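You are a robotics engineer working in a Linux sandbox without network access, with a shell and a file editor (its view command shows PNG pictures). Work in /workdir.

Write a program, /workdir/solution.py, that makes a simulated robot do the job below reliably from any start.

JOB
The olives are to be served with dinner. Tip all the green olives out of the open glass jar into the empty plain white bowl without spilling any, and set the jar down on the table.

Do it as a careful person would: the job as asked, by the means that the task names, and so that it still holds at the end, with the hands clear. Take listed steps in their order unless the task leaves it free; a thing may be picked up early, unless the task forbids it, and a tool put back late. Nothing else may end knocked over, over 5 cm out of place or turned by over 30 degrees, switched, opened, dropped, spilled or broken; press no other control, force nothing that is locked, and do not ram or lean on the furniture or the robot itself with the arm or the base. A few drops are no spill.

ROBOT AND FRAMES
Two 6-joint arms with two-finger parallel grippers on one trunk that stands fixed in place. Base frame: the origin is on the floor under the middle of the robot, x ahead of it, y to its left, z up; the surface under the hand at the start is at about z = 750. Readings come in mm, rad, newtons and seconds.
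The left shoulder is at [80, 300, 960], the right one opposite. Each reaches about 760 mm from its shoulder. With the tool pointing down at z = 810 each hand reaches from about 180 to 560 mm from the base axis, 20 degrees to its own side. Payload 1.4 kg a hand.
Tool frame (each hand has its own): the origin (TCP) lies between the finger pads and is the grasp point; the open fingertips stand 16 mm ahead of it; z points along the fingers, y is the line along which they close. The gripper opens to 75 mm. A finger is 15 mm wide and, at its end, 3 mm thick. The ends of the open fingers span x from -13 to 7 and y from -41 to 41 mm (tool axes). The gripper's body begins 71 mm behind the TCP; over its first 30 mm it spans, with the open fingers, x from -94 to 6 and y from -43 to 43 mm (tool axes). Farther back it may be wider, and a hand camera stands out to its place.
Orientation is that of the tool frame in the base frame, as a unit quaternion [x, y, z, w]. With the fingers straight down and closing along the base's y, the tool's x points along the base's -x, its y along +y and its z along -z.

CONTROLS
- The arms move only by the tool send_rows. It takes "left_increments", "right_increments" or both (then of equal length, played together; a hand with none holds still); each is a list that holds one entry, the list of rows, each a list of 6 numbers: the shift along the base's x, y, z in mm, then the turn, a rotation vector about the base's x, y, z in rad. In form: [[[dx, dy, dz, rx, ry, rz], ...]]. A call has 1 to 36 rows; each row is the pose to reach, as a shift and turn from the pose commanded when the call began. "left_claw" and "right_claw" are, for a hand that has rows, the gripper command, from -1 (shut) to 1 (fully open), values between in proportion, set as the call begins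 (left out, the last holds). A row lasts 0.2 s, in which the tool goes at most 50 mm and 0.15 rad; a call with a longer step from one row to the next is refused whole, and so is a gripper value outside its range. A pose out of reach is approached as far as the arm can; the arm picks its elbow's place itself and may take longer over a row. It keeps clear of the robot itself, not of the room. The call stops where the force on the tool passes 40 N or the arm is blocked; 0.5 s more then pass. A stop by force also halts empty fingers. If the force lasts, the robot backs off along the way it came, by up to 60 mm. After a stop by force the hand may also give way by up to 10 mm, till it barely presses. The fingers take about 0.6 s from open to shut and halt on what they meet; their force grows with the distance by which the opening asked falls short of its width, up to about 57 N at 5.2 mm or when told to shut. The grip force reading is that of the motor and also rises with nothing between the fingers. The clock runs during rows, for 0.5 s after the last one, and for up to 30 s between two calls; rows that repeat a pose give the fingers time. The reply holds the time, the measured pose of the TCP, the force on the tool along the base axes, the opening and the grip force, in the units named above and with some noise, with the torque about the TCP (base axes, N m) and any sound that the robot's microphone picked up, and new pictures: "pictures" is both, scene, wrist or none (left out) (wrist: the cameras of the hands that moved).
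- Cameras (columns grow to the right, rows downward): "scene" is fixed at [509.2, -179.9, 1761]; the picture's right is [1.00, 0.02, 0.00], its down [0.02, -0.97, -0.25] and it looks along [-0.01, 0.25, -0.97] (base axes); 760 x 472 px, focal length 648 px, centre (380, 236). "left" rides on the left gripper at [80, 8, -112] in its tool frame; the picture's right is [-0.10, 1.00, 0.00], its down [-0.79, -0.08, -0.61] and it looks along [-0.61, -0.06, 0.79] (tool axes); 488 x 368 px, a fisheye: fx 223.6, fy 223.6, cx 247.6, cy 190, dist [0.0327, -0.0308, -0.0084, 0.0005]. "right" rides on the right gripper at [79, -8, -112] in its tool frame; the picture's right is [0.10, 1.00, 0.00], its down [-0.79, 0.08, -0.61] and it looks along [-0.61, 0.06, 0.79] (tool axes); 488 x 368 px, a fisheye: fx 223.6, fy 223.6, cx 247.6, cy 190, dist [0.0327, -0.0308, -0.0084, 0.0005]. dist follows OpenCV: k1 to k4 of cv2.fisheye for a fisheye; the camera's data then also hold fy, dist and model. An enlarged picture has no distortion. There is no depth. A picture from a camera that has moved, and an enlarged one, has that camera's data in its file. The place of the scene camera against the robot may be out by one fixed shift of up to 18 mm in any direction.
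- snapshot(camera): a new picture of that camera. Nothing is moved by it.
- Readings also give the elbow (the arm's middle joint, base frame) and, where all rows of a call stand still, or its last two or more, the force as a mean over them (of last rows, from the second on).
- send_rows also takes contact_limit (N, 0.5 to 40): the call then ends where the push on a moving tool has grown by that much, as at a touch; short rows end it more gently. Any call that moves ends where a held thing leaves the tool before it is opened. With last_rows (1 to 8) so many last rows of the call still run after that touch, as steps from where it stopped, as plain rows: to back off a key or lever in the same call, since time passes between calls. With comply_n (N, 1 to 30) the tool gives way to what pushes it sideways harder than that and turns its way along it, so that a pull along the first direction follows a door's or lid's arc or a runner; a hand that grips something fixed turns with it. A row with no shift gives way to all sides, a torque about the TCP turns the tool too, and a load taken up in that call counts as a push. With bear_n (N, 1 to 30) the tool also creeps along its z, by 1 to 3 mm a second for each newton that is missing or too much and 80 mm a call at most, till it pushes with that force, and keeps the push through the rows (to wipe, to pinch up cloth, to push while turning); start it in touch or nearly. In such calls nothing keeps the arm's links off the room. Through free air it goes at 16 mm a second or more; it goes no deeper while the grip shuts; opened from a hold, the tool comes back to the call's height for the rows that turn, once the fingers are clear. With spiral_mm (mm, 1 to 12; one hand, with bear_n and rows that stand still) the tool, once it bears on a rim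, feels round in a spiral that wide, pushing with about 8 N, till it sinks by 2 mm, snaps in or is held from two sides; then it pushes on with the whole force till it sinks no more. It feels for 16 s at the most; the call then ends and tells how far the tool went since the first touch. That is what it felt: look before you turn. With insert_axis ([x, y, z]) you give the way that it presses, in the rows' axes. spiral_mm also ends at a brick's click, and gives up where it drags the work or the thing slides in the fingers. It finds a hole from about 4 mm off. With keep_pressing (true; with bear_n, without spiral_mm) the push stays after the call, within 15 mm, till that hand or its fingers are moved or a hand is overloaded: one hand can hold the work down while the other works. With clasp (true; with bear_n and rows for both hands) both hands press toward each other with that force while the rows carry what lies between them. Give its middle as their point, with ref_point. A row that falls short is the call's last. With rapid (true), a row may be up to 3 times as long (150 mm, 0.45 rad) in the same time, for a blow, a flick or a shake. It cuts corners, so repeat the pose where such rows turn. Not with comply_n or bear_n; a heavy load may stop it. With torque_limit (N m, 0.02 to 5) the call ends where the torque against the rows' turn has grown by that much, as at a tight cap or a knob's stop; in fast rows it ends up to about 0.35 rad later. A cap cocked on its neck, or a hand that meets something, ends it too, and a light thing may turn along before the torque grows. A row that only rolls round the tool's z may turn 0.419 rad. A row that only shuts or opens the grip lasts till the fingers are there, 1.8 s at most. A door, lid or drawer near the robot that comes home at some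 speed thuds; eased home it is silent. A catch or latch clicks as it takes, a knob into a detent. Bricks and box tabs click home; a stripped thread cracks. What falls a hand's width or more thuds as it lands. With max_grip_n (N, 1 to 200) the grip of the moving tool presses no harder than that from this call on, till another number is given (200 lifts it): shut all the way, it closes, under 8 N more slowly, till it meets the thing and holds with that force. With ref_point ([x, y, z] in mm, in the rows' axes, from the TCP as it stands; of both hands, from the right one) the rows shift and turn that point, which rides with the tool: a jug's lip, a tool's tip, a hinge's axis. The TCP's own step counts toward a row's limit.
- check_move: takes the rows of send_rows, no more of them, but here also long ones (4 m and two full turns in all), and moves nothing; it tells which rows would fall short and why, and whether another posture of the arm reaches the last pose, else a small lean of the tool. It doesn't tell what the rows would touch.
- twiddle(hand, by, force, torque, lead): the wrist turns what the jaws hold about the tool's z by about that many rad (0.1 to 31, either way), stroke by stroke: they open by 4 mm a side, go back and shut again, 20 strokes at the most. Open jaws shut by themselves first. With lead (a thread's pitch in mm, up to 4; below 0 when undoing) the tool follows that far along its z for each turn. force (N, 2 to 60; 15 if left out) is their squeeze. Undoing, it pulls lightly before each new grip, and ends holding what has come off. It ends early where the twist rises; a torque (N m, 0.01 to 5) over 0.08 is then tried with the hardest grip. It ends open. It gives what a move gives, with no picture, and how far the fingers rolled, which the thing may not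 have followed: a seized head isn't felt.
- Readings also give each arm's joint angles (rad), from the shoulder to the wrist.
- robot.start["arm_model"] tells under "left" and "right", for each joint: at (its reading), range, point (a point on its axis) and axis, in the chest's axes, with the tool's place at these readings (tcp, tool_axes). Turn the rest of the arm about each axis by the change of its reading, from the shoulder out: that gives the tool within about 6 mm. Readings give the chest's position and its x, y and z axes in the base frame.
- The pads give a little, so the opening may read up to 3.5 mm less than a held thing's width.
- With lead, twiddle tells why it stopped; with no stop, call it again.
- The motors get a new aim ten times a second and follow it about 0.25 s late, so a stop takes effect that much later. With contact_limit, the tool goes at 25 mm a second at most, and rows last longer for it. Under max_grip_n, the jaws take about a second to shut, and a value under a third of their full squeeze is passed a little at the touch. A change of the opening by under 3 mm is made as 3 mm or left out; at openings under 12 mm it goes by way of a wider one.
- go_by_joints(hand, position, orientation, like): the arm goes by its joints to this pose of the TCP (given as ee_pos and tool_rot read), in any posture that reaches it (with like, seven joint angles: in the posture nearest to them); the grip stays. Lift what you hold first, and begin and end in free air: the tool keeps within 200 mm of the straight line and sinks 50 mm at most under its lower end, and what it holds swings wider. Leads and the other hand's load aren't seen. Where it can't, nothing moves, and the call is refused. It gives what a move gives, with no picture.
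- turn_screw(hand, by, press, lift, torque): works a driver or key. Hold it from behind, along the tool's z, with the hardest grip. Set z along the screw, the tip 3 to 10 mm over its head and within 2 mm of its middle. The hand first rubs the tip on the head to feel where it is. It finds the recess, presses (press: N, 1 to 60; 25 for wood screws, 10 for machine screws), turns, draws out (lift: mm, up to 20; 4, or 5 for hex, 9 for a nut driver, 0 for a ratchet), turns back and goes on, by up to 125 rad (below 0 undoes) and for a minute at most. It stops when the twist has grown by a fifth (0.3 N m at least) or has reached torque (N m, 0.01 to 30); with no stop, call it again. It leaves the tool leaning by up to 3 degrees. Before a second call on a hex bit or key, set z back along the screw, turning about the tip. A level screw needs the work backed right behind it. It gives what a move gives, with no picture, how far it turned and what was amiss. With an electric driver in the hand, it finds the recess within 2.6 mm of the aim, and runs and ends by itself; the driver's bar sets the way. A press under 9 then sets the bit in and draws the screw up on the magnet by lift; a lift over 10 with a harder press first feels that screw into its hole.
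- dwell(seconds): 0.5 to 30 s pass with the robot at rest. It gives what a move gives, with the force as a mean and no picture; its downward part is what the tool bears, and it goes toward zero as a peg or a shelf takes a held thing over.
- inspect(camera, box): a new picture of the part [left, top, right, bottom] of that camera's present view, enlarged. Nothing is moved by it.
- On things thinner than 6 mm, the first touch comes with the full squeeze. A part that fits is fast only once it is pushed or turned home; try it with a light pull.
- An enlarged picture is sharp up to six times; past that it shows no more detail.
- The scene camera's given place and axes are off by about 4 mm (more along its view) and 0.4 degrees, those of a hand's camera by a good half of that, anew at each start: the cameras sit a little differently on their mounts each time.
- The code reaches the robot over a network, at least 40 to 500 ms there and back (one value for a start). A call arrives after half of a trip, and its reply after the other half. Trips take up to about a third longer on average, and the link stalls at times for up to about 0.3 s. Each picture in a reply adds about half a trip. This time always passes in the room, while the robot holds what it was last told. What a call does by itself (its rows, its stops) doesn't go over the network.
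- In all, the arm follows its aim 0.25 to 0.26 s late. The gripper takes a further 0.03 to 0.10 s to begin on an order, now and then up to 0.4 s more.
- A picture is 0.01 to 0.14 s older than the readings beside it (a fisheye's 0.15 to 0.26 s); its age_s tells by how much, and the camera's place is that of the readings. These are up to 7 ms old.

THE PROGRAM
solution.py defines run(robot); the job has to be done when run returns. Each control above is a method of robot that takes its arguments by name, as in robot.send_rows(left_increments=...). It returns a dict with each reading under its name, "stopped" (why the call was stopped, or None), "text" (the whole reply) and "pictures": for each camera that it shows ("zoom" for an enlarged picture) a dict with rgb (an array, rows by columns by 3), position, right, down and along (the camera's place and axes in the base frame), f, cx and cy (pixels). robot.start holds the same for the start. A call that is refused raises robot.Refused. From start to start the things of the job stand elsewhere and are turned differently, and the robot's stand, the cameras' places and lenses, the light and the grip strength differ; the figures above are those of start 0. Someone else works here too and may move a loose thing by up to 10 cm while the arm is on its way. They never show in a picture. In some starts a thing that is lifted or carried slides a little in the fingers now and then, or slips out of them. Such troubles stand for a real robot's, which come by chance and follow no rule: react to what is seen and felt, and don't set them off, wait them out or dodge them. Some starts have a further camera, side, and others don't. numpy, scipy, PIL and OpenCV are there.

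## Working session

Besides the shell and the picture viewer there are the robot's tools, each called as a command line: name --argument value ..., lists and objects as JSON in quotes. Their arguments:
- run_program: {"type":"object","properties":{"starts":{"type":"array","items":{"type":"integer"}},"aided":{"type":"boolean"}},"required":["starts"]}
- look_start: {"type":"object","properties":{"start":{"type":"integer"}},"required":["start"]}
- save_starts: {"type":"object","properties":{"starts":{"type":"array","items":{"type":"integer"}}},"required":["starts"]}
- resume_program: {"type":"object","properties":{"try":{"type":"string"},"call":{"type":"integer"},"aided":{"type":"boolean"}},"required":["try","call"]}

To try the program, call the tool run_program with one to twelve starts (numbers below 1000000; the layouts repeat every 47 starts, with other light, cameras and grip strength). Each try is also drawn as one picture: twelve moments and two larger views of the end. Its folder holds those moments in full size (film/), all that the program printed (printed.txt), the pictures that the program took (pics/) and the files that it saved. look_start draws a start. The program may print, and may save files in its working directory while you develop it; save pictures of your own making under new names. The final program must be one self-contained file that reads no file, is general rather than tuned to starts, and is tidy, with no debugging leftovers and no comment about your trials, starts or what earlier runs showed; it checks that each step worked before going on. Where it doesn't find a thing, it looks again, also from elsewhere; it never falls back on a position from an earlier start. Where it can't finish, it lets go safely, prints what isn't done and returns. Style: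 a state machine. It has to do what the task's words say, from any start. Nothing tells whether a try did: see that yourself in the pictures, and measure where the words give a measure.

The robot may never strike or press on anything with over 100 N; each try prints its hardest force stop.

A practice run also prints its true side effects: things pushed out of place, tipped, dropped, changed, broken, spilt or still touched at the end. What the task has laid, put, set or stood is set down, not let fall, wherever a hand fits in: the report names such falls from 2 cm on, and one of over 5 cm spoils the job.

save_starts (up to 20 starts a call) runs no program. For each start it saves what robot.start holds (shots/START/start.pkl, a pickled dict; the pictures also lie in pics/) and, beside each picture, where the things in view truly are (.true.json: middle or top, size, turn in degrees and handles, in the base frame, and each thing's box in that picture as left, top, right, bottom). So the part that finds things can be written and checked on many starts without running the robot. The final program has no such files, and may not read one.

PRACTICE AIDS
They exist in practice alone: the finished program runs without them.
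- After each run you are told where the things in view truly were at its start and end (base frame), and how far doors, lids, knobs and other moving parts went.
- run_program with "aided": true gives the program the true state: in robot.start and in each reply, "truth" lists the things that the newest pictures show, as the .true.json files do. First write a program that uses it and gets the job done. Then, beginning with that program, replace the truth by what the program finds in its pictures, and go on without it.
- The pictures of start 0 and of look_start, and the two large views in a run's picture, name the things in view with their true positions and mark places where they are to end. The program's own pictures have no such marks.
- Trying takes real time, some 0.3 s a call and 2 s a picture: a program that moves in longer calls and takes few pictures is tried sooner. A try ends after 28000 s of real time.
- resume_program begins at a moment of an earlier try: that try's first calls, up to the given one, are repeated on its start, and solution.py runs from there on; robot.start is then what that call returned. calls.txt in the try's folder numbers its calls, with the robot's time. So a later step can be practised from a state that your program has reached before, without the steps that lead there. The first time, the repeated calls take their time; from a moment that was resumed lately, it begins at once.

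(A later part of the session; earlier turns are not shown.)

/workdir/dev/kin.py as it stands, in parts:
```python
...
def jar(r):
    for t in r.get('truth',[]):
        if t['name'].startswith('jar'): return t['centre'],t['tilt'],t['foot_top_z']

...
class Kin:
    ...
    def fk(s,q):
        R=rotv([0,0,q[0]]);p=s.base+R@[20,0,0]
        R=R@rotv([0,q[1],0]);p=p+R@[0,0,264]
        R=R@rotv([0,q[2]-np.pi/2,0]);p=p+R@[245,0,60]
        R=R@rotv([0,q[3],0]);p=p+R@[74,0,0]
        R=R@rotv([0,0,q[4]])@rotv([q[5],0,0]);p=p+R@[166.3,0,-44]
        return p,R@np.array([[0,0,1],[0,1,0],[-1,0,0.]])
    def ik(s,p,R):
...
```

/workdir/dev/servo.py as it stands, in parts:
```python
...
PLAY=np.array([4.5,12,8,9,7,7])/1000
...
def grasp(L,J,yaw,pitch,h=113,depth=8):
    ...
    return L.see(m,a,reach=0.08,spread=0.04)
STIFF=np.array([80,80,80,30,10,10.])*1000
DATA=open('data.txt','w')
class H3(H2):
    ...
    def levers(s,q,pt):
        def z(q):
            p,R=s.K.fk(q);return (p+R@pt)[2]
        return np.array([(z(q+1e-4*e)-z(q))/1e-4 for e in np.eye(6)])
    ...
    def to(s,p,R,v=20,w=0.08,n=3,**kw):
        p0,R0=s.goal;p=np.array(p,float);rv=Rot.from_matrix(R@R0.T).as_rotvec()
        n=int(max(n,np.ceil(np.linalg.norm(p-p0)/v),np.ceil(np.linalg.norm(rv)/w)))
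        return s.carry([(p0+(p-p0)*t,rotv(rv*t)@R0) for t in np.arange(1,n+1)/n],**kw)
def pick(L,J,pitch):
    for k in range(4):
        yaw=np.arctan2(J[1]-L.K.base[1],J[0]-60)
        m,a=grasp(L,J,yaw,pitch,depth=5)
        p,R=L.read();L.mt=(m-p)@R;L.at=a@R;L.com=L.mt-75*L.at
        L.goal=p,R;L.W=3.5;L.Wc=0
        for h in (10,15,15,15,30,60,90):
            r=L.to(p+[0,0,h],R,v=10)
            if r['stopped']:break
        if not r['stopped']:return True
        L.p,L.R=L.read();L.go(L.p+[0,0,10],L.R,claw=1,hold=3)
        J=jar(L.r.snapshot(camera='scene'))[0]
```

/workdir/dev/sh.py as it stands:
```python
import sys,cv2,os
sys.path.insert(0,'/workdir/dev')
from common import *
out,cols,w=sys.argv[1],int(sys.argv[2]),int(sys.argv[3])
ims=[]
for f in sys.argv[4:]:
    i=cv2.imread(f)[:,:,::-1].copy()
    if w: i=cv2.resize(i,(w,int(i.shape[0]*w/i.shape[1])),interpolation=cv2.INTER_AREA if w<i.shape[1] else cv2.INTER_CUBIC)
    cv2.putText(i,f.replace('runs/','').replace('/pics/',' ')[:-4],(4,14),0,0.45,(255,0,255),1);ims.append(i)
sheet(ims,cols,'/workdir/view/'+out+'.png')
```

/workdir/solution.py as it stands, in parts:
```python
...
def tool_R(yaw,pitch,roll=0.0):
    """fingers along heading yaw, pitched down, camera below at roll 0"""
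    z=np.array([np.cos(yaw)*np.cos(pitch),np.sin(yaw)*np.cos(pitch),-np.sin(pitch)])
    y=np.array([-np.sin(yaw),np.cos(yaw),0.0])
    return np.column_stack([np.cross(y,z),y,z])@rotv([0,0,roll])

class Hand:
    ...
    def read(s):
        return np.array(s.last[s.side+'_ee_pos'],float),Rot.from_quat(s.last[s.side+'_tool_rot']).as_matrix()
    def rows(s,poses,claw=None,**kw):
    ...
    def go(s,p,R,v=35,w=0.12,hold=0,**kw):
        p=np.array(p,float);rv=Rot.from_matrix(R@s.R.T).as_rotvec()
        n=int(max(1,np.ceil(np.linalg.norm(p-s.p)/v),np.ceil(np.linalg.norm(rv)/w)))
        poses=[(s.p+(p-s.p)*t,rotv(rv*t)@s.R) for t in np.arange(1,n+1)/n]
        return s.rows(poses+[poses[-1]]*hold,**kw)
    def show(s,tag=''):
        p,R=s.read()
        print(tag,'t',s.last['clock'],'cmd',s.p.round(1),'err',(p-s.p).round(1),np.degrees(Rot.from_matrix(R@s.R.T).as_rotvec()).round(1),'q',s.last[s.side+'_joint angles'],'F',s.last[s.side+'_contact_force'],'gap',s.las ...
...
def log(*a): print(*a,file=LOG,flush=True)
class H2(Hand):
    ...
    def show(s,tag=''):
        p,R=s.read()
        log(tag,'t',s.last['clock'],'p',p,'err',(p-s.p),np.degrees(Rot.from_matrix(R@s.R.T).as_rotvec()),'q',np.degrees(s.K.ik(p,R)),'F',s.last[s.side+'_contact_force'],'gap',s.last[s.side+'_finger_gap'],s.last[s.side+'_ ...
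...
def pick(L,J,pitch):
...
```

```bash
cd /workdir; grep carry runs/010_start0/log.txt | sed 's/q \[.*dq/dq/' | cut -c1-200 | sed -n 3,12p; python3 -c "
import numpy as np
np.set_printoptions(suppress=True,precision=1,linewidth=170)
d=np.loadtxt('runs/010_start0/data.txt');print(np.c_[1000*d[:,1:4],d[:,7:10],d[:,13:16],d[:,-1]][[0,1,2,-5,-4,-3,-2]])"
```

```text
carry t 30.4 W 6.80 p [684.  198.4 894.2] err [ -1.7   0.7 -10.7] dq [ 0.  -0.  -0.2  3.  -0.   0.1] F [2.63, -0.61, -8.69] gap 64.0 ([679.0, 202.0, 818.0], 3, [749.0, 887.0]) None
carry t 32.0 W 7.95 p [683.8 198.6 894.9] err [ -1.9   0.9 -10. ] dq [ 0.  -0.2 -0.2  3.4  0.1  0.2] F [3.72, -0.57, -9.01] gap 64.0 ([679.0, 203.0, 818.0], 3, [749.0, 887.0]) None
carry t 34.1 W 11.09 p [678.4 198.8 892.3] err [ -7.3   1.1 -27.6] dq [-0.   0.   0.2  6.3  0.1  0. ] F [1.23, -0.16, -9.0] gap 64.0 ([669.0, 204.0, 819.0], 6, [747.0, 891.0]) None
carry t 63.5 W 4.36 p [658.8 201.7 901.3] err [-0.1  0.  -7. ] dq [-0.   0.7 -0.2  0.3  0.1  0. ] F [0.23, -0.29, -5.88] gap 63.6 ([654.0, 206.0, 817.0], 1, [750.0, 884.0]) None
carry t 65.6 W 6.20 p [658.2 201.8 898.3] err [ -0.7   0.1 -15. ] dq [-0.   1.1 -0.4  1.4  0.2 -0. ] F [0.18, 0.02, -5.92] gap 63.6 ([653.0, 206.0, 817.0], 2, [749.0, 886.0]) None
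carry t 93.6 W 4.47 p [649.4 201.9 891.3] err [-1.7  0.8 -7.8] dq [ 0.1 -0.1 -0.1  2.1  0.  -0.3] F [5.38, -1.22, -8.22] gap 64.4 ([647.0, 207.0, 817.0], 0, [750.0, 883.0]) None
carry t 95.2 W 5.98 p [648.1 202.  892. ] err [ -3.    0.9 -12.1] dq [ 0.1 -0.1 -0.1  3.3 -0.  -0.3] F [3.75, -0.64, -6.89] gap 64.0 ([646.0, 207.0, 817.0], 0, [750.0, 884.0]) None
carry t 96.8 W 7.43 p [647.9 201.8 892.5] err [ -3.2   0.7 -11.6] dq [-0.  -0.3 -0.1  3.7  0.2 -0.1] F [2.07, -0.25, -8.67] gap 64.0 ([645.0, 207.0, 817.0], 1, [750.0, 884.0]) None
carry t 98.9 W 9.28 p [646.6 202.  889.2] err [ -4.5   0.9 -14.9] dq [ 0.  -0.5 -0.1  4.9  0.  -0.2] F [0.81, 0.28, -8.6] gap 64.0 ([643.0, 207.0, 817.0], 1, [749.0, 885.0]) None
carry t 127.7 W 4.45 p [639.8 202.8 892. ] err [-1.1  0.6 -7.4] dq [ 0.1  0.  -0.1  1.8 -0.  -0.2] F [5.41, -0.8, -8.43] gap 64.4 ([640.0, 208.0, 817.0], 0, [750.0, 884.0]) None
[[ -46.8  -11.4  -32.  -609.5 -406.4 -235.    -1.     0.5    1.     4.3]
 [ -48.5  -14.6  -66.8 -606.7 -406.6 -232.1   -1.     0.6    1.     5.6]
 [ -54.2  -19.8  -87.9 -606.2 -406.9 -231.3   -1.     0.6    1.     6.8]
 [ -37.5   -7.2  -50.9 -564.9 -381.6 -235.5   -1.     1.     1.     4.4]
 [ -45.2  -12.1  -73.1 -563.  -382.5 -233.6   -1.     1.     1.     5.9]
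 [ -52.1  -18.6  -93.3 -562.6 -382.7 -233.1   -1.     1.     1.     7.4]
 [ -55.3  -25.4 -109.3 -563.  -384.5 -233.4   -1.     1.     1.     8.4]]
```

```bash
cd /workdir; python3 - <<'E'
import re
for f in ('dev/servo.py','solution.py'):
    s=open(f).read()
    s=s.replace("[80,80,80,30,10,10.]","[80,80,80,13,13,13.]")
    s=s.replace("""L.W=3.5;L.Wc=0
        for h in (10,15,15,15,30,60,90):
            r=L.to(p+[0,0,h],R,v=10)""","""L.W=6;L.Wc=0
        for h in (15,20,40,90):
            r=L.to(p+[0,0,h],R,v=10,n=6,hold=0)""")
    open(f,'w').write(s)
E
```

```text
(no output)
```

run_program --starts '[0]' --aided true

```text
start 0: the program crashed; ended at 112 s after 74 calls; force stops 0; side effects: none; picture: runs/011_start0/film.png
truly, at the start (base frame, mm): jar of green olives middle [684.0, 201.0, 816.0], turned -161.0 degrees; cereal bowl middle [602.0, -66.0, 784.0], turned -52.0 degrees; lid middle [550.0, 250.0, 757.0], turned -90.0 degrees; dinner fork middle [705.0, -383.0, 772.0], turned 19.0 degrees; piece of stuffing middle [763.0, -320.0, 769.0], turned -51.0 degrees; piece of stuffing middle [784.0, -327.0, 768.0], turned -90.0 degrees
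truly, at the end (base frame, mm): jar of green olives middle [640.0, 210.0, 816.0], turned -164.0 degrees; cereal bowl middle [602.0, -66.0, 784.0], turned -52.0 degrees; lid middle [550.0, 250.0, 757.0], turned -90.0 degrees; tongs middle [932.0, 173.0, 765.0], turned -90.0 degrees; dinner fork middle [705.0, -383.0, 772.0], turned 19.0 degrees; burger sauce bottle flip lid middle [900.0, 480.0, 950.0], turned to -0.0 degrees (shut 0.0, open 150.0); burger sauce bottle middle [900.0, 480.0, 848.0], turned -30.0 degrees; pint glass middle [907.0, -52.0, 829.0], turned -90.0 degrees; tongs arm middle [984.0, 97.0, 767.0], turned to -0.0 degrees (shut 0.0, open 44.0); piece of stuffing middle [763.0, -320.0, 769.0], turned -51.0 degrees; piece of stuffing middle [784.0, -327.0, 768.0], turned -90.0 degrees
truly, parts that move: burger sauce bottle flip lid turns from 0 (shut) to 150 (open) degrees: -0 at the start, -0 to -0 on the way, -0 at the end; tongs arm turns from 0 (shut) to 44 (open) degrees: -0 at the start, -0 to -0 on the way, -0 at the end
STOP stopped in row 6 (left hand): the arm was blocked; the commanded pose is now the measured one
STOP stopped in row 1 (left hand): the held thing left the tool; the commanded pose is now the measured one
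STOP stopped in row 6 (left hand): the arm was blocked; the commanded pose is now the measured one
Traceback (most recent call last):
  File "solution.py", line 346, in run
    if not pick(L,J,0.1):return
           ~~~~^^^^^^^^^
  File "solution.py", line 337, in pick
    r=L.to(p+[0,0,h],R,v=10,n=6,hold=0)
  File "solution.py", line 329, in to
    return s.carry([(p0+(p-p0)*t,rotv(rv*t)@R0) for t in np.arange(1,n+1)/n],**kw)
           ~~~~~~~^^^^^^^^^^^^^^^^^^^^^^^^^^^^^^^^^^^^^^^^^^^^^^^^^^^^^^^^^^^^^^^^
  File "solution.py", line 320, in carry
    r=s.rows(rows+[rows[-1]]*hold,**kw);s.goal=poses[-1];s.Wc=s.W=W1
  File "solution.py", line 27, in rows
    s.last=s.r.send_rows(**a,**kk)
           ~~~~~~~~~~~~~^^^^^^^^^^
Refused: row 1 steps farther than a row can; nothing moved
```

```bash
cd /workdir; grep -E "carry|shut" runs/011_start0/log.txt | sed 's/q \[.*dq/dq/' | cut -c1-200 ; python3 -c "
import numpy as np
np.set_printoptions(suppress=True,precision=1,linewidth=170)
d=np.loadtxt('runs/011_start0/data.txt');print(np.c_[1000*d[:,1:4],d[:,7:10],d[:,13:16],d[:,-1]])"; cat runs/011_start0/calls.txt | sed -n 13,18p
```

```text
shut t 22.3 p [684.6 196.2 890.4] err [ 0.7 -1.7 -2. ] [-0.8 -0.4 -0.1] q [ -9.7  50.6 100.7 -59.5   0.8   1.5] F [0.1, -0.1, -1.2] gap 64.0 57.2 ([684.0, 201.0, 817.0], 0, [750.0, 884.0])
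carry t 25.9 W 7.30 p [681.6 196.4 890.9] err [ -3.    0.2 -14.5] dq [-0.   0.5  0.1  2.   0.1 -0.1] F None gap 64.0 ([678.0, 202.0, 818.0], 2, [749.0, 886.0]) None
shut t 50.4 p [673.8 195.6 891.2] err [5.  2.7 7.6] [-0.2 -2.3  0.6] q [ -9.9  49.5 104.2 -62.9   0.8   0.7] F [2.1, 0.5, -0.1] gap 64.0 57.1 ([675.0, 202.0, 817.0], 0, [750.0, 883.0])
carry t 53.6 W 2.31 p [683.2 195.  946.9] err [ 9.4 -0.6 40.7] dq [ 0.1 -0.9 -1.7 -4.5  0.   0.2] F None gap 64.7 ([677.0, 202.0, 816.0], 0, [750.0, 883.0]) None
carry t 54.1 W -3.27 p [685.5 195.5 972.8] err [11.7 -0.1 61.6] dq [ 0.2 -1.4 -2.3 -7.1  0.1  0. ] F None gap 0.0 ([677.0, 202.0, 816.0], 0, [750.0, 883.0]) None
shut t 75.0 p [676.2 195.8 888.3] err [ 2.5  0.3 11. ] [-0.8 -1.4 -0.2] q [-10.   50.4 103.5 -63.1   1.1   1.9] F [-0.3, 1.2, 3.0] gap 64.7 53.3 ([677.0, 202.0, 817.0], 0, [750.0, 883.0])
carry t 78.1 W 6.48 p [676.6 196.7 898. ] err [ 0.4  0.9 -5.3] dq [ 0.1  0.4 -0.3  0.7 -0.  -0.2] F None gap 64.0 ([675.0, 202.0, 820.0], 1, [752.0, 888.0]) None
carry t 79.9 W 6.52 p [676.8 196.1 907.8] err [ 0.6  0.3 -0.5] dq [ 0.   0.  -0.2  0.4  0.1 -0.1] F None gap 64.0 ([676.0, 202.0, 830.0], 1, [763.0, 898.0]) None
carry t 81.8 W 6.61 p [676.6 195.8 927.3] err [ 0.4  0.  -1. ] dq [ 0.   0.1 -0.2  0.3 -0.  -0.2] F None gap 64.0 ([675.0, 202.0, 850.0], 1, [782.0, 917.0]) None
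carry t 84.1 W 10.83 p [666.8 198.2 930. ] err [ -9.4   2.4 -48.3] dq [ 0.1  1.7  0.6  6.3  0.  -0.2] F None gap 64.0 ([655.0, 205.0, 856.0], 9, [782.0, 931.0]) None
shut t 110.7 p [644.1 205.6 918. ] err [12.6 -1.2 58. ] [-1.2 -9.9  0.3] q [ -9.4  44.4 114.6 -73.9   0.5   0.8] F [1.1, -0.2, 2.1] gap 0.0 43.8 ([640.0, 210.0, 816.0], 0, [750.0, 883.0])
[[ -66.8  -29.8 -134.5 -604.6 -406.1 -230.7   -1.     0.4    1.     7.3]
 [ -41.4    6.2  -22.8 -619.4 -429.1 -251.1   -1.     0.9    1.     2.3]
 [  -4.8   35.9   90.1 -626.  -439.8 -256.1   -1.     1.     1.    -3.3]
 [ -65.1  -17.2 -112.7 -603.3 -406.  -237.1   -1.     1.     1.     6.5]
 [ -61.5  -21.2 -117.5 -604.2 -410.7 -238.2   -1.     1.     1.     6.5]
 [ -62.9  -25.4 -116.3 -604.1 -420.4 -238.3   -1.     0.7    1.     6.6]
 [ -91.2  -55.6 -222.9 -584.6 -419.3 -219.3   -1.    -1.     1.    10.8]]
13 22.3 s send_rows
14 22.4 s inspect
15 25.9 s send_rows
16 27.3 s send_rows
17 27.4 s snapshot
18 28.7 s send_rows
```

```bash
cd /workdir; grep -n " 81.8 " runs/011_start0/calls.txt; D=$(sed -n 6p runs/011_start0/data.txt | cut -d' ' -f1-6 | tr ' ' ','); 
cat dev/kin.py dev/vis.py dev/servo.py > dev/base.py; cat >> dev/base.py <<E
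def init(robot):
    L=H3(robot,'left');p,R=L.read();L.goal=p,R
    L.p,L.R=L.K.fk(L.K.ik(p,R)+np.array([$D]));L.W=L.Wc=6.55;L.way=np.array([0,-1,.7,1,0,0]);L.com=np.array([62,0,0.])
    return L
def st(L,tag):
    p,R=L.read();print(tag,L.last['clock'],p,'e',p-L.p,1000*(L.K.ik(p,R)-L.K.ik(L.p,L.R)),L.last['left_contact_force'])
E
cp dev/base.py solution.py; cat >> solution.py <<'E'
def run(robot):
    L=init(robot)
    for dz,n,hold in ((10,1,0),(10,1,0),(10,3,0),(10,3,3),(20,6,0),(20,3,3),(-30,6,0),(-50,6,0),(50,15,3),(-50,15,3),(50,6,4),(-50,6,4),(50,6,0)):
        r=L.to(L.goal[0]+[0,0,dz],L.goal[1],n=n,hold=hold,adapt=False);st(L,(dz,n,hold))
        if r['stopped']:print(r['text']);break
E
```

```text
53:53 81.8 s send_rows
```

resume_program --try "runs/011_start0" --call 53 --aided true

```text
start 0: the program ran to its end; ended at 84 s after 2 calls; force stops 0; side effects: pickle jar is still touched; picture: runs/012_start0/film.png
truly, at the start (base frame, mm): jar of green olives middle [684.0, 201.0, 816.0], turned -161.0 degrees; cereal bowl middle [602.0, -66.0, 784.0], turned -52.0 degrees; lid middle [550.0, 250.0, 757.0], turned -90.0 degrees; dinner fork middle [705.0, -383.0, 772.0], turned 19.0 degrees; piece of stuffing middle [763.0, -320.0, 769.0], turned -51.0 degrees; piece of stuffing middle [784.0, -327.0, 768.0], turned -90.0 degrees
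truly, at the end (base frame, mm): jar of green olives middle [652.0, 206.0, 824.0], turned -163.0 degrees; cereal bowl middle [602.0, -66.0, 784.0], turned -52.0 degrees; lid middle [550.0, 250.0, 757.0], turned -90.0 degrees; tongs middle [932.0, 173.0, 765.0], turned -90.0 degrees; dinner fork middle [705.0, -383.0, 772.0], turned 19.0 degrees; tongs arm middle [984.0, 97.0, 767.0], turned to -0.0 degrees (shut 0.0, open 44.0); pint glass middle [907.0, -52.0, 829.0], turned -90.0 degrees; burger sauce bottle middle [900.0, 480.0, 848.0], turned -30.0 degrees; burger sauce bottle flip lid middle [900.0, 480.0, 950.0], turned to -0.0 degrees (shut 0.0, open 150.0); piece of stuffing middle [763.0, -320.0, 769.0], turned -51.0 degrees; piece of stuffing middle [784.0, -327.0, 768.0], turned -90.0 degrees
truly, parts that move: burger sauce bottle flip lid turns from 0 (shut) to 150 (open) degrees: -0 at the start, -0 to -0 on the way, -0 at the end; tongs arm turns from 0 (shut) to 44 (open) degrees: -0 at the start, -0 to -0 on the way, -0 at the end
(10, 1, 0) 82.5 [676.2 196.1 937.5] e [ -8.    1.6 -79. ] [  0.4  58.2  35.2 115.5  -0.4   0.9] [1.2, 0.3, -9.1]
STOP stopped in row 1 (left hand): the arm was blocked; the commanded pose is now the measured one
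(10, 1, 0) 83.9 [664.2 198.7 897.3] e [ -20.1    4.3 -132.2] [  1.2  88.9  59.5 218.9   0.4  -2.3] [0.5, 0.3, -2.5]
clock: 83.9
left_ee_pos: [664.2, 198.7, 897.3]
left_tool_rot: [0.071, 0.762, -0.039, 0.643]
left_contact_force: [0.5, 0.3, -2.5]
left_moment: [-0.03, -0.19, -0.03]
left_finger_gap: 64.0
left_gripper_force: 48.6
left_joint angles: [0.173, 0.745, 0.0, 1.817, -0.82, 1.59, -0.028]
left_elbow: [256.0, 266.1, 1154.1]
right_ee_pos: [397.8, -303.0, 884.6]
right_tool_rot: [0.0, 1.0, -0.004, 0.002]
right_contact_force: [-0.1, -0.7, 1.2]
right_moment: [-0.01, 0.03, 0.01]
right_finger_gap: 74.9
right_gripper_force: 0.1
right_joint angles: [-0.003, 0.468, 0.0, 1.627, 1.044, 1.58, -0.003]
right_elbow: [199.1, -300.9, 1196.1]
left joints allow a turn about the tool's z of: [1.92, -2.094]
chest position: [0.2, 0.0, 960.2]
chest axes: [[1.0, 0.0, -0.0001], [0.0, 1.0, 0.0], [0.0001, 0.0, 1.0]]
stops so far: 2
stopped in row 1 (left hand): the arm was blocked; the commanded pose is now the measured one
```

```bash
cd /workdir; cp dev/base.py solution.py; cat >> solution.py <<'E'
def run(robot):
    L=H3(robot,'right')
    for P,pitch in (([500,-300,790],0.9),([640,-250,790],1.25)):
        R=tool_R(np.arctan2(P[1]+300,P[0]-60),pitch)
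        L.go(np.array(P)+[0,0,120],R,claw=-1);L.go(P,R)
        for k in range(40):
            p,Q=L.read();msg=(L.last['clock'],p,'e',p-L.p,np.linalg.norm(p-L.p),1000*(L.K.ik(p,Q)-L.K.ik(L.p,L.R)),L.last['right_contact_force'])
            r=L.go(L.p-[0,0,(3 if k>3 else 15)],R)
            if r['stopped']:break
        print(*msg)
        p,Q=L.read();print(p)
        L.p,L.R=p,Q
        L.go(p+[0,0,100],R)
        L.last=robot.go_by_joints(hand='right',position=list(L.p),orientation=list(Rot.from_matrix(R).as_quat()));print(L.last['clock'],L.read()[0]-L.p,L.last['text'][-100:])
E
```

```text
(no output)
```

run_program --starts '[0]' --aided true

```text
start 0: the program ran to its end; ended at 35 s after 37 calls; force stops 1, the hardest at 41 N; side effects: none; picture: runs/013_start0/film.png
truly, at the start (base frame, mm): jar of green olives middle [684.0, 201.0, 816.0], turned -161.0 degrees; cereal bowl middle [602.0, -66.0, 784.0], turned -52.0 degrees; lid middle [550.0, 250.0, 757.0], turned -90.0 degrees; dinner fork middle [705.0, -383.0, 772.0], turned 19.0 degrees; piece of stuffing middle [763.0, -320.0, 769.0], turned -51.0 degrees; piece of stuffing middle [784.0, -327.0, 768.0], turned -90.0 degrees
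truly, at the end (base frame, mm): jar of green olives middle [684.0, 201.0, 816.0], turned -161.0 degrees; cereal bowl middle [602.0, -66.0, 784.0], turned -52.0 degrees; dinner fork middle [705.0, -383.0, 772.0], turned 19.0 degrees; piece of stuffing middle [763.0, -320.0, 769.0], turned -51.0 degrees; lid middle [550.0, 250.0, 757.0], turned -90.0 degrees; piece of stuffing middle [784.0, -327.0, 768.0], turned -90.0 degrees; place mat middle [831.0, -326.0, 752.0], turned -90.0 degrees; stuffed squash middle [853.0, -289.0, 783.0]; dinner plate middle [840.0, -334.0, 765.0], turned -90.0 degrees; pint glass middle [907.0, -52.0, 829.0], turned -90.0 degrees
STOP stopped in row 1 (right hand): the force on the tool passed its limit at 41 N (the readings are from after the stop); the commanded pose is now the measured one
7.2 [ 503.5 -301.5  763.7] e [ 3.5 -1.5 36.7] 36.89701884976621 [  -0.3 -113.7   -1.9  101.1   -7.3   -3. ] [-18.9, -0.9, 31.7]
[ 503.6 -300.7  766. ]
10.3 [-3.1  0.4 -7.9] chest axes: [[1.0, 0.0, 0.0], [0.0, 1.0, 0.0], [0.0, 0.0, 1.0]]
stops so far: 1, the hardest at 41 N
STOP stopped in row 1 (right hand): the arm was blocked (hand on something outside); the commanded pose is now the measured one
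31.1 [ 616.8 -263.8  762.4] e [-23.2 -13.8  86.4] 90.51872734412476 [nan nan nan nan nan nan] [-11.6, -1.8, 30.9]
[ 605.3 -264.7  767.4]
34.5 [ 2.2 -0.6  1.9] chest axes: [[1.0, 0.0, 0.0], [0.0, 1.0, 0.0], [0.0, 0.0, 1.0]]
stops so far: 2, the hardest at 41 N
```

```bash
cd /workdir; python3 - <<'E'
s=open('dev/servo.py').read()
s=s.replace("L.p,L.R=L.read();L.go(L.p+[0,0,10],L.R,claw=1,hold=3)","L.p,L.R=L.read();L.go(L.p,L.R,claw=1,hold=3);L.go(L.p+[0,0,60],L.R)\n        L.last=L.r.go_by_joints(hand=L.side,position=list(L.p),orientation=list(Rot.from_matrix(L.R).as_quat()))")
open('dev/servo.py','w').write(s)
E
cat dev/kin.py dev/vis.py dev/servo.py > dev/base.py; cat >> dev/base.py <<E
def st(L,tag):
    p,R=L.read();print(tag,L.last['clock'],p,'e %.1f'%np.linalg.norm(p-L.p),'rot %.3f'%Rot.from_matrix(R@L.R.T).magnitude(),1000*(L.K.ik(p,R)-L.K.ik(L.p,L.R)),L.last['left_contact_force'][2])
E
cp dev/base.py solution.py; cat >> solution.py <<'E'
def run(robot):
    T={t['name']:t for t in robot.start['truth']}
    J=np.array(T['jar of green olives']['centre'])
    L=H3(robot,'left')
    for k in range(3):
        yaw=np.arctan2(J[1]-L.K.base[1],J[0]-60)
        m,a=grasp(L,J,yaw,0.1,depth=5)
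        p,R=L.read();L.mt=(m-p)@R;L.at=a@R;L.com=L.mt-75*L.at
        L.goal=p,R;L.W=4.5;L.Wc=0
        for h in (8,8,8,12,12,20,30,40,50):
            r=L.to(p+[0,0,h],R,v=10,n=4,hold=0);st(L,h)
            if r['stopped']:break
        if not r['stopped']:break
        L.p,L.R=L.read();L.go(L.p,L.R,claw=1,hold=3);L.go(L.p+[0,0,60],L.R)
        L.last=L.r.go_by_joints(hand=L.side,position=list(L.p),orientation=list(Rot.from_matrix(L.R).as_quat()))
        J=jar(L.r.snapshot(camera='scene'))[0]
    else:return
    for k in range(10):
        r=L.to(L.goal[0]+[12,0,0],L.goal[1],hold=0);st(L,'x')
        if r['stopped']:break
E
```

```text
(no output)
```

run_program --starts '[0]' --aided true

```text
start 0: the program ran to its end; ended at 105 s after 72 calls; force stops 0; side effects: none; picture: runs/014_start0/film.png
truly, at the start (base frame, mm): jar of green olives middle [684.0, 201.0, 816.0], turned -161.0 degrees; cereal bowl middle [602.0, -66.0, 784.0], turned -52.0 degrees; lid middle [550.0, 250.0, 757.0], turned -90.0 degrees; dinner fork middle [705.0, -383.0, 772.0], turned 19.0 degrees; piece of stuffing middle [763.0, -320.0, 769.0], turned -51.0 degrees; piece of stuffing middle [784.0, -327.0, 768.0], turned -90.0 degrees
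truly, at the end (base frame, mm): jar of green olives middle [669.0, 201.0, 816.0], turned -161.0 degrees; cereal bowl middle [602.0, -66.0, 784.0], turned -52.0 degrees; lid middle [550.0, 250.0, 757.0], turned -90.0 degrees; tongs middle [932.0, 173.0, 765.0], turned -90.0 degrees; dinner fork middle [705.0, -383.0, 772.0], turned 19.0 degrees; pint glass middle [907.0, -52.0, 829.0], turned -90.0 degrees; burger sauce bottle flip lid middle [900.0, 480.0, 950.0], turned to -0.0 degrees (shut 0.0, open 150.0); tongs arm middle [984.0, 97.0, 767.0], turned to -0.0 degrees (shut 0.0, open 44.0); burger sauce bottle middle [900.0, 480.0, 848.0], turned -30.0 degrees; piece of stuffing middle [763.0, -320.0, 769.0], turned -51.0 degrees; piece of stuffing middle [784.0, -327.0, 768.0], turned -90.0 degrees
truly, parts that move: burger sauce bottle flip lid turns from 0 (shut) to 150 (open) degrees: -0 at the start, -0 to -0 on the way, -0 at the end; tongs arm turns from 0 (shut) to 44 (open) degrees: -0 at the start, -0 to -0 on the way, -0 at the end
8 26.7 [685.5 198.4 894.2] e 58.8 rot 0.143 [-2.7 55.  17.1 70.8  1.3  7. ] -10.6
8 28.1 [685.4 200.  893.8] e 62.9 rot 0.160 [ 0.4 53.9 19.  86.7 -0.5  5.1] -7.7
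8 29.6 [685.4 199.9 894.2] e 66.5 rot 0.170 [ 0.2 55.5 20.8 94.1 -0.3  5.1] -8.1
12 31.1 [684.8 199.1 894.8] e 73.2 rot 0.194 [ -1.2  58.7  20.  114.8  -0.3   5.4] -8.6
STOP stopped in row 4 (left hand): the arm was blocked; the commanded pose is now the measured one
12 33.0 [684.1 199.6 890.9] e 84.2 rot 0.224 [  0.4  66.5  23.8 133.6  -3.4   3.2] -0.7
8 59.4 [679.1 197.9 893.3] e 57.1 rot 0.136 [-1.3 58.3 13.2 64.   4.4  5.9] -5.6
8 60.9 [678.7 198.5 893.8] e 60.8 rot 0.160 [ 0.  51.5 15.  93.   2.9  4.8] -8.2
8 62.3 [678.6 198.5 893.8] e 64.6 rot 0.170 [-0.7 53.7 17.2 98.9  5.   6.2] -8.7
12 63.7 [678.1 198.3 894.5] e 71.2 rot 0.188 [ -0.5  59.8  18.  109.7   3.4   4.1] -9.6
12 65.2 [677.7 198.9 896.4] e 76.5 rot 0.207 [ -0.   57.9  24.2 124.8   4.4   5.5] -9.2
20 66.6 [678.5 198.3 908.2] e 77.6 rot 0.203 [  0.1  62.1  26.2 115.1   1.5   4.3] -9.4
STOP stopped in row 3 (left hand): the held thing left the tool; the commanded pose is now the measured one
30 68.0 [687.  197.1 988.4] e 8.7 rot 0.014 [ 0.4 13.4  2.7 -2.9  1.3  4.6] 0.3
8 95.4 [675.4 193.6 893.2] e 57.0 rot 0.144 [-0.7 50.4 17.3 76.3  3.6 -2.2] -8.9
8 96.8 [675.1 193.7 893.1] e 62.1 rot 0.163 [-0.6 50.2 19.8 93.1  3.5 -2.8] -8.1
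8 98.2 [675.1 193.9 893.1] e 67.1 rot 0.180 [ -0.2  52.   21.5 106.2   3.1  -3.2] -7.2
12 99.6 [674.8 194.1 894.3] e 75.0 rot 0.198 [  0.6  60.1  24.2 113.7   0.9  -2.2] -8.0
STOP stopped in row 4 (left hand): the arm was blocked; the commanded pose is now the measured one
12 101.5 [673.4 194.6 890. ] e 87.4 rot 0.238 [  0.5  64.3  29.8 143.8   2.7  -2.8] -0.9
```

```bash
cd /workdir; cp dev/base.py solution.py; cat >> solution.py <<'E'
def run(robot):
    T={t['name']:t for t in robot.start['truth']}
    J=np.array(T['jar of green olives']['centre']);B=np.array(T['cereal bowl']['centre'])
    L=H3(robot,'left');Rr=H2(robot,'right')
    if not pick(L,J,0.5):return
    st(L,'up')
    Rr.go(Rr.p+[0,0,50],Rr.R)
    Rr.go([500,-230,900],tool_R(0.9,0.45));Rr.show()
    yaw=np.arctan2(B[1]-300,B[0]-60);d=np.array([np.cos(yaw),np.sin(yaw),0]);e=np.cross([0,0,1],d)
    P=np.array([B[0],B[1],0])+e*30-d*10
    r=L.to(P+[0,0,975],tool_R(yaw,0.42),pictures='scene');st(L,'over')
    for a,z,pt in ((20,972,.4),(40,970,.35),(50,965,.3),(60,960,.25),(70,955,.2),(80,950,.15),(90,945,.1),(100,940,0),(110,940,-.05),(118,940,-.05),(118,950,-.2),(118,960,-.35)):
        if r['stopped']:break
        r=L.to(P+[0,0,z],tool_R(yaw,pt,np.radians(a)),w=0.04,hold=8,pictures='wrist');st(L,a)
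        robot.inspect(camera='right',box=[150,20,350,220])
    log(r['text'])
E
```

```text
(no output)
```

run_program --starts '[0]' --aided true

```text
start 0: the program ran to its end; ended at 106 s after 65 calls; force stops 0; side effects: pickle jar is still touched; pickle jar does not stay where it was left; picture: runs/015_start0/film.png
truly, at the start (base frame, mm): jar of green olives middle [684.0, 201.0, 816.0], turned -161.0 degrees; cereal bowl middle [602.0, -66.0, 784.0], turned -52.0 degrees; lid middle [550.0, 250.0, 757.0], turned -90.0 degrees; dinner fork middle [705.0, -383.0, 772.0], turned 19.0 degrees; piece of stuffing middle [763.0, -320.0, 769.0], turned -51.0 degrees; piece of stuffing middle [784.0, -327.0, 768.0], turned -90.0 degrees
truly, at the end (base frame, mm): jar of green olives middle [613.0, 15.0, 882.0], turned 150.0 degrees; cereal bowl middle [603.0, -57.0, 791.0], turned -50.0 degrees; dinner fork middle [705.0, -383.0, 772.0], turned 19.0 degrees; piece of stuffing middle [763.0, -320.0, 769.0], turned -51.0 degrees; lid middle [550.0, 250.0, 757.0], turned -90.0 degrees; pint glass middle [907.0, -52.0, 829.0], turned -90.0 degrees; piece of stuffing middle [784.0, -327.0, 768.0], turned -90.0 degrees; place mat middle [831.0, -326.0, 752.0], turned -90.0 degrees; stuffed squash middle [853.0, -289.0, 783.0]; dinner plate middle [840.0, -334.0, 765.0], turned -90.0 degrees; tongs middle [932.0, 173.0, 765.0], turned -90.0 degrees; tongs arm middle [984.0, 97.0, 767.0], turned to -0.0 degrees (shut 0.0, open 44.0)
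truly, parts that move: burger sauce bottle flip lid turns from 0 (shut) to 150 (open) degrees: -0 at the start, -0 to -0 on the way, -0 at the end; tongs arm turns from 0 (shut) to 44 (open) degrees: -0 at the start, -0 to -0 on the way, -0 at the end
STOP stopped in row 1 (left hand): the held thing left the tool; the commanded pose is now the measured one
STOP stopped in row 6 (left hand): the arm was blocked; the commanded pose is now the measured one
up 89.6 [679.7 198.9 974.4] e 75.4 rot 0.184 [ 1.7 61.9 40.6 81.1 -2.6 -3.2] -8.9
over 97.2 [609.4 -36.8 983.2] e 54.5 rot 0.152 [ 1.3 23.7 40.5 87.1 12.4  1.6] -6.8
20 101.3 [609.2 -34.8 971.4] e 65.6 rot 0.180 [  3.9  50.   19.1 108.9  -9.4 -24.6] -4.4
STOP stopped in row 17 (left hand): the arm was blocked; the commanded pose is now the measured one
40 106.0 [599.7 -29.9 943.7] e 98.3 rot 0.281 [  4.5  62.6  34.7 177.6 -20.1 -57.4] -1.4
```

```bash
cd /workdir; grep -E "carry|shut" runs/015_start0/log.txt | sed 's/q \[.*dq/dq/' | cut -c1-200 | tail -13; python3 -c "
import numpy as np
np.set_printoptions(suppress=True,precision=1,linewidth=170)
d=np.loadtxt('runs/015_start0/data.txt');print(np.c_[1000*d[:,1:6],d[:,7:12],d[:,13:16],d[:,-1]][-11:])"; python3 dev/sh.py a 4 488 $(ls runs/015_start0/pics/*.png | tail -4)
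```

```text
shut t 21.5 p [696.  196.3 882.6] err [ 1.2 -2.7  2.6] [-0.4 -0.6 -0.1] q [ -9.7  49.   79.1 -11.6   1.4   0.9] F [-0.4, -0.4, 0.6] gap 63.6 57.2 ([684.0, 201.0, 817.0], 0, [750.0, 883.0])
carry t 24.4 W 0.29 p [712.8 192.  953.9] err [16.8 -4.3 56.3] dq [-0.2 -2.6 -1.7 -4.   0.1 -0. ] F None gap 54.2 ([680.0, 203.0, 816.0], 0, [750.0, 883.0]) None
carry t 25.4 W -5.17 p [714.2 192.4 956.5] err [18.2 -3.9 53.9] dq [-0.1 -2.1 -1.5 -5.2  0.1  0.1] F None gap 0.0 ([680.0, 203.0, 816.0], 0, [750.0, 883.0]) None
shut t 52.3 p [688.1 194.3 885.7] err [ 1.8  1.4 -5.8] [-0.5  0.2  0.3] q [-10.2  46.6  88.5 -24.6   2.1   1.7] F [4.3, -0.6, -0.7] gap 63.6 56.9 ([680.0, 203.0, 817.0], 0, [750.0, 884.0])
carry t 56.0 W 7.47 p [682.2 196.4 885.5] err [ -5.9   2.1 -15.2] dq [ 0.1  0.6  0.6  1.3 -0.1 -0.1] F None gap 63.6 ([670.0, 204.0, 818.0], 2, [749.0, 887.0]) None
shut t 80.9 p [678.6 198.1 884.6] err [-0.7 -3.  -8.3] [-0.6  0.7 -0.3] q [-10.1  44.8  89.5 -21.2   2.3   1.9] F [2.2, -0.9, -1.2] gap 63.6 54.4 ([668.0, 204.0, 817.0], 1, [749.0, 885.0])
carry t 84.1 W 6.32 p [679.9 199.1 896.5] err [ 1.3  1.  -3.1] dq [ 0.1  0.6 -0.8  0.7  0.1 -0. ] F None gap 63.6 ([667.0, 205.0, 825.0], 2, [758.0, 893.0]) None
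carry t 86.0 W 6.55 p [678.9 198.  902.3] err [ 0.3 -0.1 -2.3] dq [ 0.   0.3 -0.4  0.5 -0.  -0. ] F None gap 63.6 ([667.0, 205.0, 832.0], 2, [764.0, 900.0]) None
carry t 87.8 W 6.27 p [679.3 198.1 927.4] err [0.7 0.  2.8] dq [-0.  -0.2 -0.1 -0.   0.1 -0.1] F None gap 63.6 ([668.0, 205.0, 856.0], 1, [789.0, 924.0]) None
carry t 89.6 W 6.29 p [679.7 198.9 974.4] err [ 1.1  0.8 -0.2] dq [ 0.1  0.2 -0.1 -0.2 -0.  -0. ] F None gap 62.8 ([665.0, 206.0, 901.0], 2, [833.0, 969.0]) None
carry t 97.2 W 5.49 p [609.4 -36.8 983.2] err [-1.1 -1.3  8.2] dq [-0.2 -0.7 -0.1  0.2  0.2 -0.3] F [-10.25, 6.7, -6.95] gap 62.8 ([599.0, -21.0, 909.0], 1, [842.0, 977.0]) None
carry t 101.3 W 5.54 p [609.2 -34.8 971.4] err [-1.3  0.7 -0.6] dq [-0.  -0.1 -0.2  0.9  0.2 -0.2] F [4.57, -2.55, -4.97] gap 62.8 ([610.0, -3.0, 899.0], 17, [819.0, 978.0]) None
carry t 106.0 W 7.91 p [599.7 -29.9 943.7] err [-10.8   5.6 -26.3] dq [ 0.   0.4  0.6  4.4 -0.2 -1.3] F [5.98, -3.18, -6.18] gap 62.0 ([613.0, 15.0, 882.0], 33, [798.0, 965.0]) None
[[ -12.9   -9.4   -7.6   -0.9    1.2 -641.8 -455.1 -214.6    2.     2.4   -1.    -1.     1.     0.3]
 [  23.1   16.9   94.8   -1.4   -1.  -643.7 -456.9 -216.2    2.     2.4   -1.    -1.     1.    -5.2]
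 [ -68.   -49.6 -108.9    2.6    4.1 -603.  -414.9 -196.3    3.4    3.4   -1.    -1.     1.     7.5]
 [ -67.4  -26.2  -92.7    1.1    3.1 -599.2 -416.5 -193.6    4.5    5.1   -1.    -1.     1.     6.3]
 [ -65.3  -34.1  -94.2    2.3    3.2 -598.5 -418.4 -193.9    4.4    5.1   -1.    -1.     1.     6.5]
 [ -58.2  -40.7  -88.8    1.     3.7 -599.6 -428.  -196.4    4.3    5.1   -1.    -1.     1.     6.3]
 [ -61.9  -40.6  -81.1    2.6    3.2 -599.7 -440.3 -195.9    4.3    5.1   -1.    -1.     1.     6.3]
 [ -23.7  -40.5  -87.1  -12.4   -1.6 -615.9 -443.2 -194.3   -2.6    0.2    1.    -1.     1.     5.5]
 [ -50.   -19.1 -108.9    9.4   24.6 -616.5 -443.8 -197.5   12.9   32.8   -0.8    1.    -1.     5.5]
 [ -62.6  -34.7 -177.6   20.1   57.4 -607.2 -435.7 -197.4   27.7   58.9   -1.     1.    -1.     7.9]]
```

View /workdir/view/a.png

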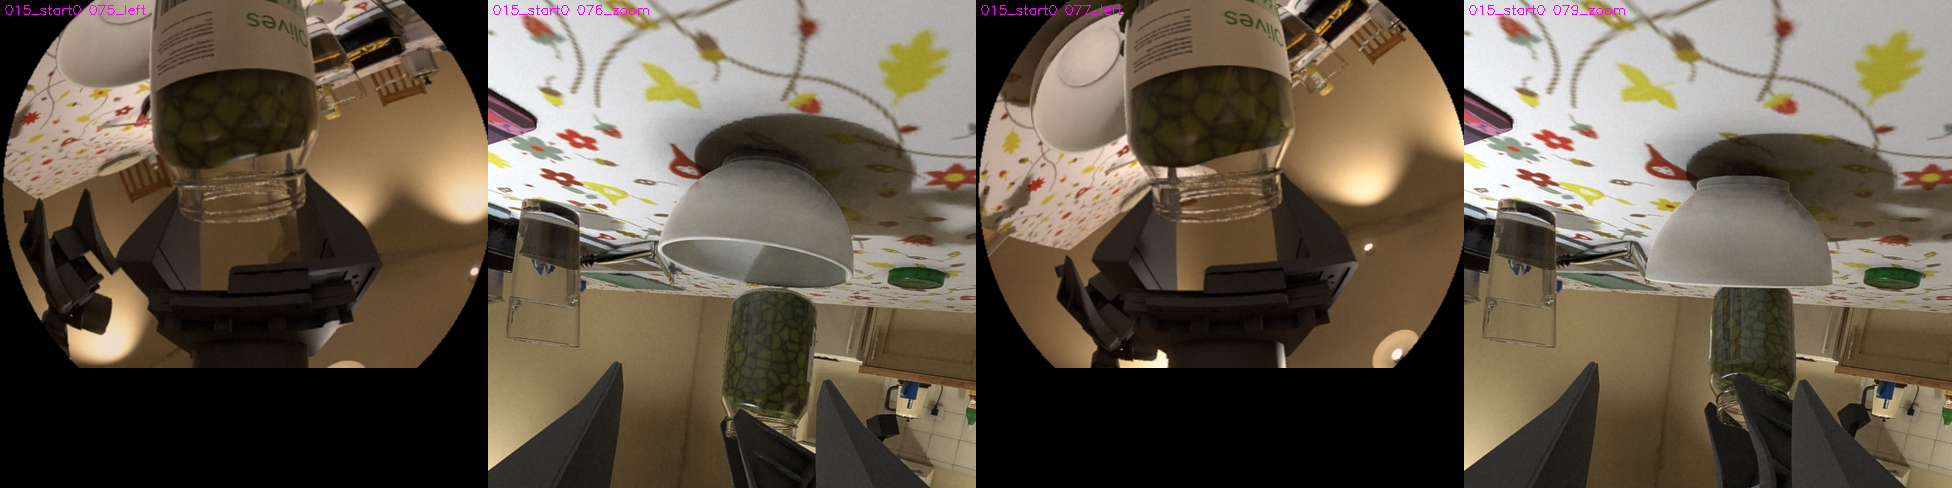

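```bash
cd /workdir; python3 - <<'E'
for f in ('dev/servo.py','dev/base.py','solution.py'):
    s=open(f).read()
    s=s.replace("""        r=s.rows(rows+[rows[-1]]*hold,**kw);s.goal""","""        lv=s.levers(q,s.com);s.way=-0.5*np.tanh(lv/30)
        rows+=[rows[-1]]+[s.K.fk(q+W*lv/STIFF+PLAY*s.way)]*max(hold,1)
        r=s.rows(rows,**kw);s.goal""")
    s=s.replace("pick(L,J,0.5)","pick(L,J,0.62)").replace("(20,972,.4),(40,970,.35),(50,965,.3),(60,960,.25),(70,955,.2),(80,950,.15),(90,945,.1)","(20,985,.55),(40,985,.55),(50,980,.55),(60,970,.5),(70,960,.4),(80,950,.3),(90,945,.15)").replace("975],tool_R(yaw,0.42)","980],tool_R(yaw,0.55)")
    s=s.replace("[80,80,80,13,13,13.]","[80,80,80,12.5,10,10.]")
    open(f,'w').write(s)
E
```

```text
(no output)
```

run_program --starts '[0]' --aided true

```text
start 0: the program ran to its end; ended at 56 s after 29 calls; force stops 0; side effects: pickle jar tipped; pickle jar is still touched; picture: runs/016_start0/film.png
truly, at the start (base frame, mm): jar of green olives middle [684.0, 201.0, 816.0], turned -161.0 degrees; cereal bowl middle [602.0, -66.0, 784.0], turned -52.0 degrees; lid middle [550.0, 250.0, 757.0], turned -90.0 degrees; dinner fork middle [705.0, -383.0, 772.0], turned 19.0 degrees; piece of stuffing middle [763.0, -320.0, 769.0], turned -51.0 degrees; piece of stuffing middle [784.0, -327.0, 768.0], turned -90.0 degrees
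truly, at the end (base frame, mm): jar of green olives middle [611.0, 16.0, 884.0], turned 142.0 degrees; cereal bowl middle [602.0, -66.0, 784.0], turned -52.0 degrees; dinner fork middle [705.0, -383.0, 772.0], turned 19.0 degrees; piece of stuffing middle [763.0, -320.0, 769.0], turned -51.0 degrees; lid middle [550.0, 250.0, 757.0], turned -90.0 degrees; piece of stuffing middle [784.0, -327.0, 768.0], turned -90.0 degrees; pint glass middle [907.0, -52.0, 829.0], turned -90.0 degrees; place mat middle [831.0, -326.0, 752.0], turned -90.0 degrees; stuffed squash middle [853.0, -289.0, 783.0]; dinner plate middle [840.0, -334.0, 765.0], turned -90.0 degrees; tongs middle [932.0, 173.0, 765.0], turned -90.0 degrees; tongs arm middle [984.0, 97.0, 767.0], turned to -0.0 degrees (shut 0.0, open 44.0)
truly, parts that move: burger sauce bottle flip lid turns from 0 (shut) to 150 (open) degrees: -0 at the start, -0 to -0 on the way, -0 at the end; tongs arm turns from 0 (shut) to 44 (open) degrees: -0 at the start, -0 to -0 on the way, -0 at the end
up 35.0 [695.7 196.3 972.2] e 60.1 rot 0.155 [ 0.2 35.6 48.8 70.9  0.4  0.4] -2.1
over 43.1 [610.8 -35.1 988.3] e 52.4 rot 0.149 [ 0.6 33.6 25.7 89.8  0.8  5.1] -5.6
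20 47.3 [608.4 -34.3 981.9] e 56.2 rot 0.156 [ -0.2  37.2  29.8  88.2  -7.5 -15. ] -5.6
40 51.7 [609.8 -34.8 978.8] e 64.6 rot 0.169 [ -1.   46.1  35.9  84.1 -12.5 -31.9] -4.1
STOP stopped in row 14 (left hand): the arm was blocked; the commanded pose is now the measured one
50 55.8 [594.9 -28.7 940.1] e 109.8 rot 0.312 [  1.3  72.   50.8 178.8 -43.2 -70.6] -4.9
```

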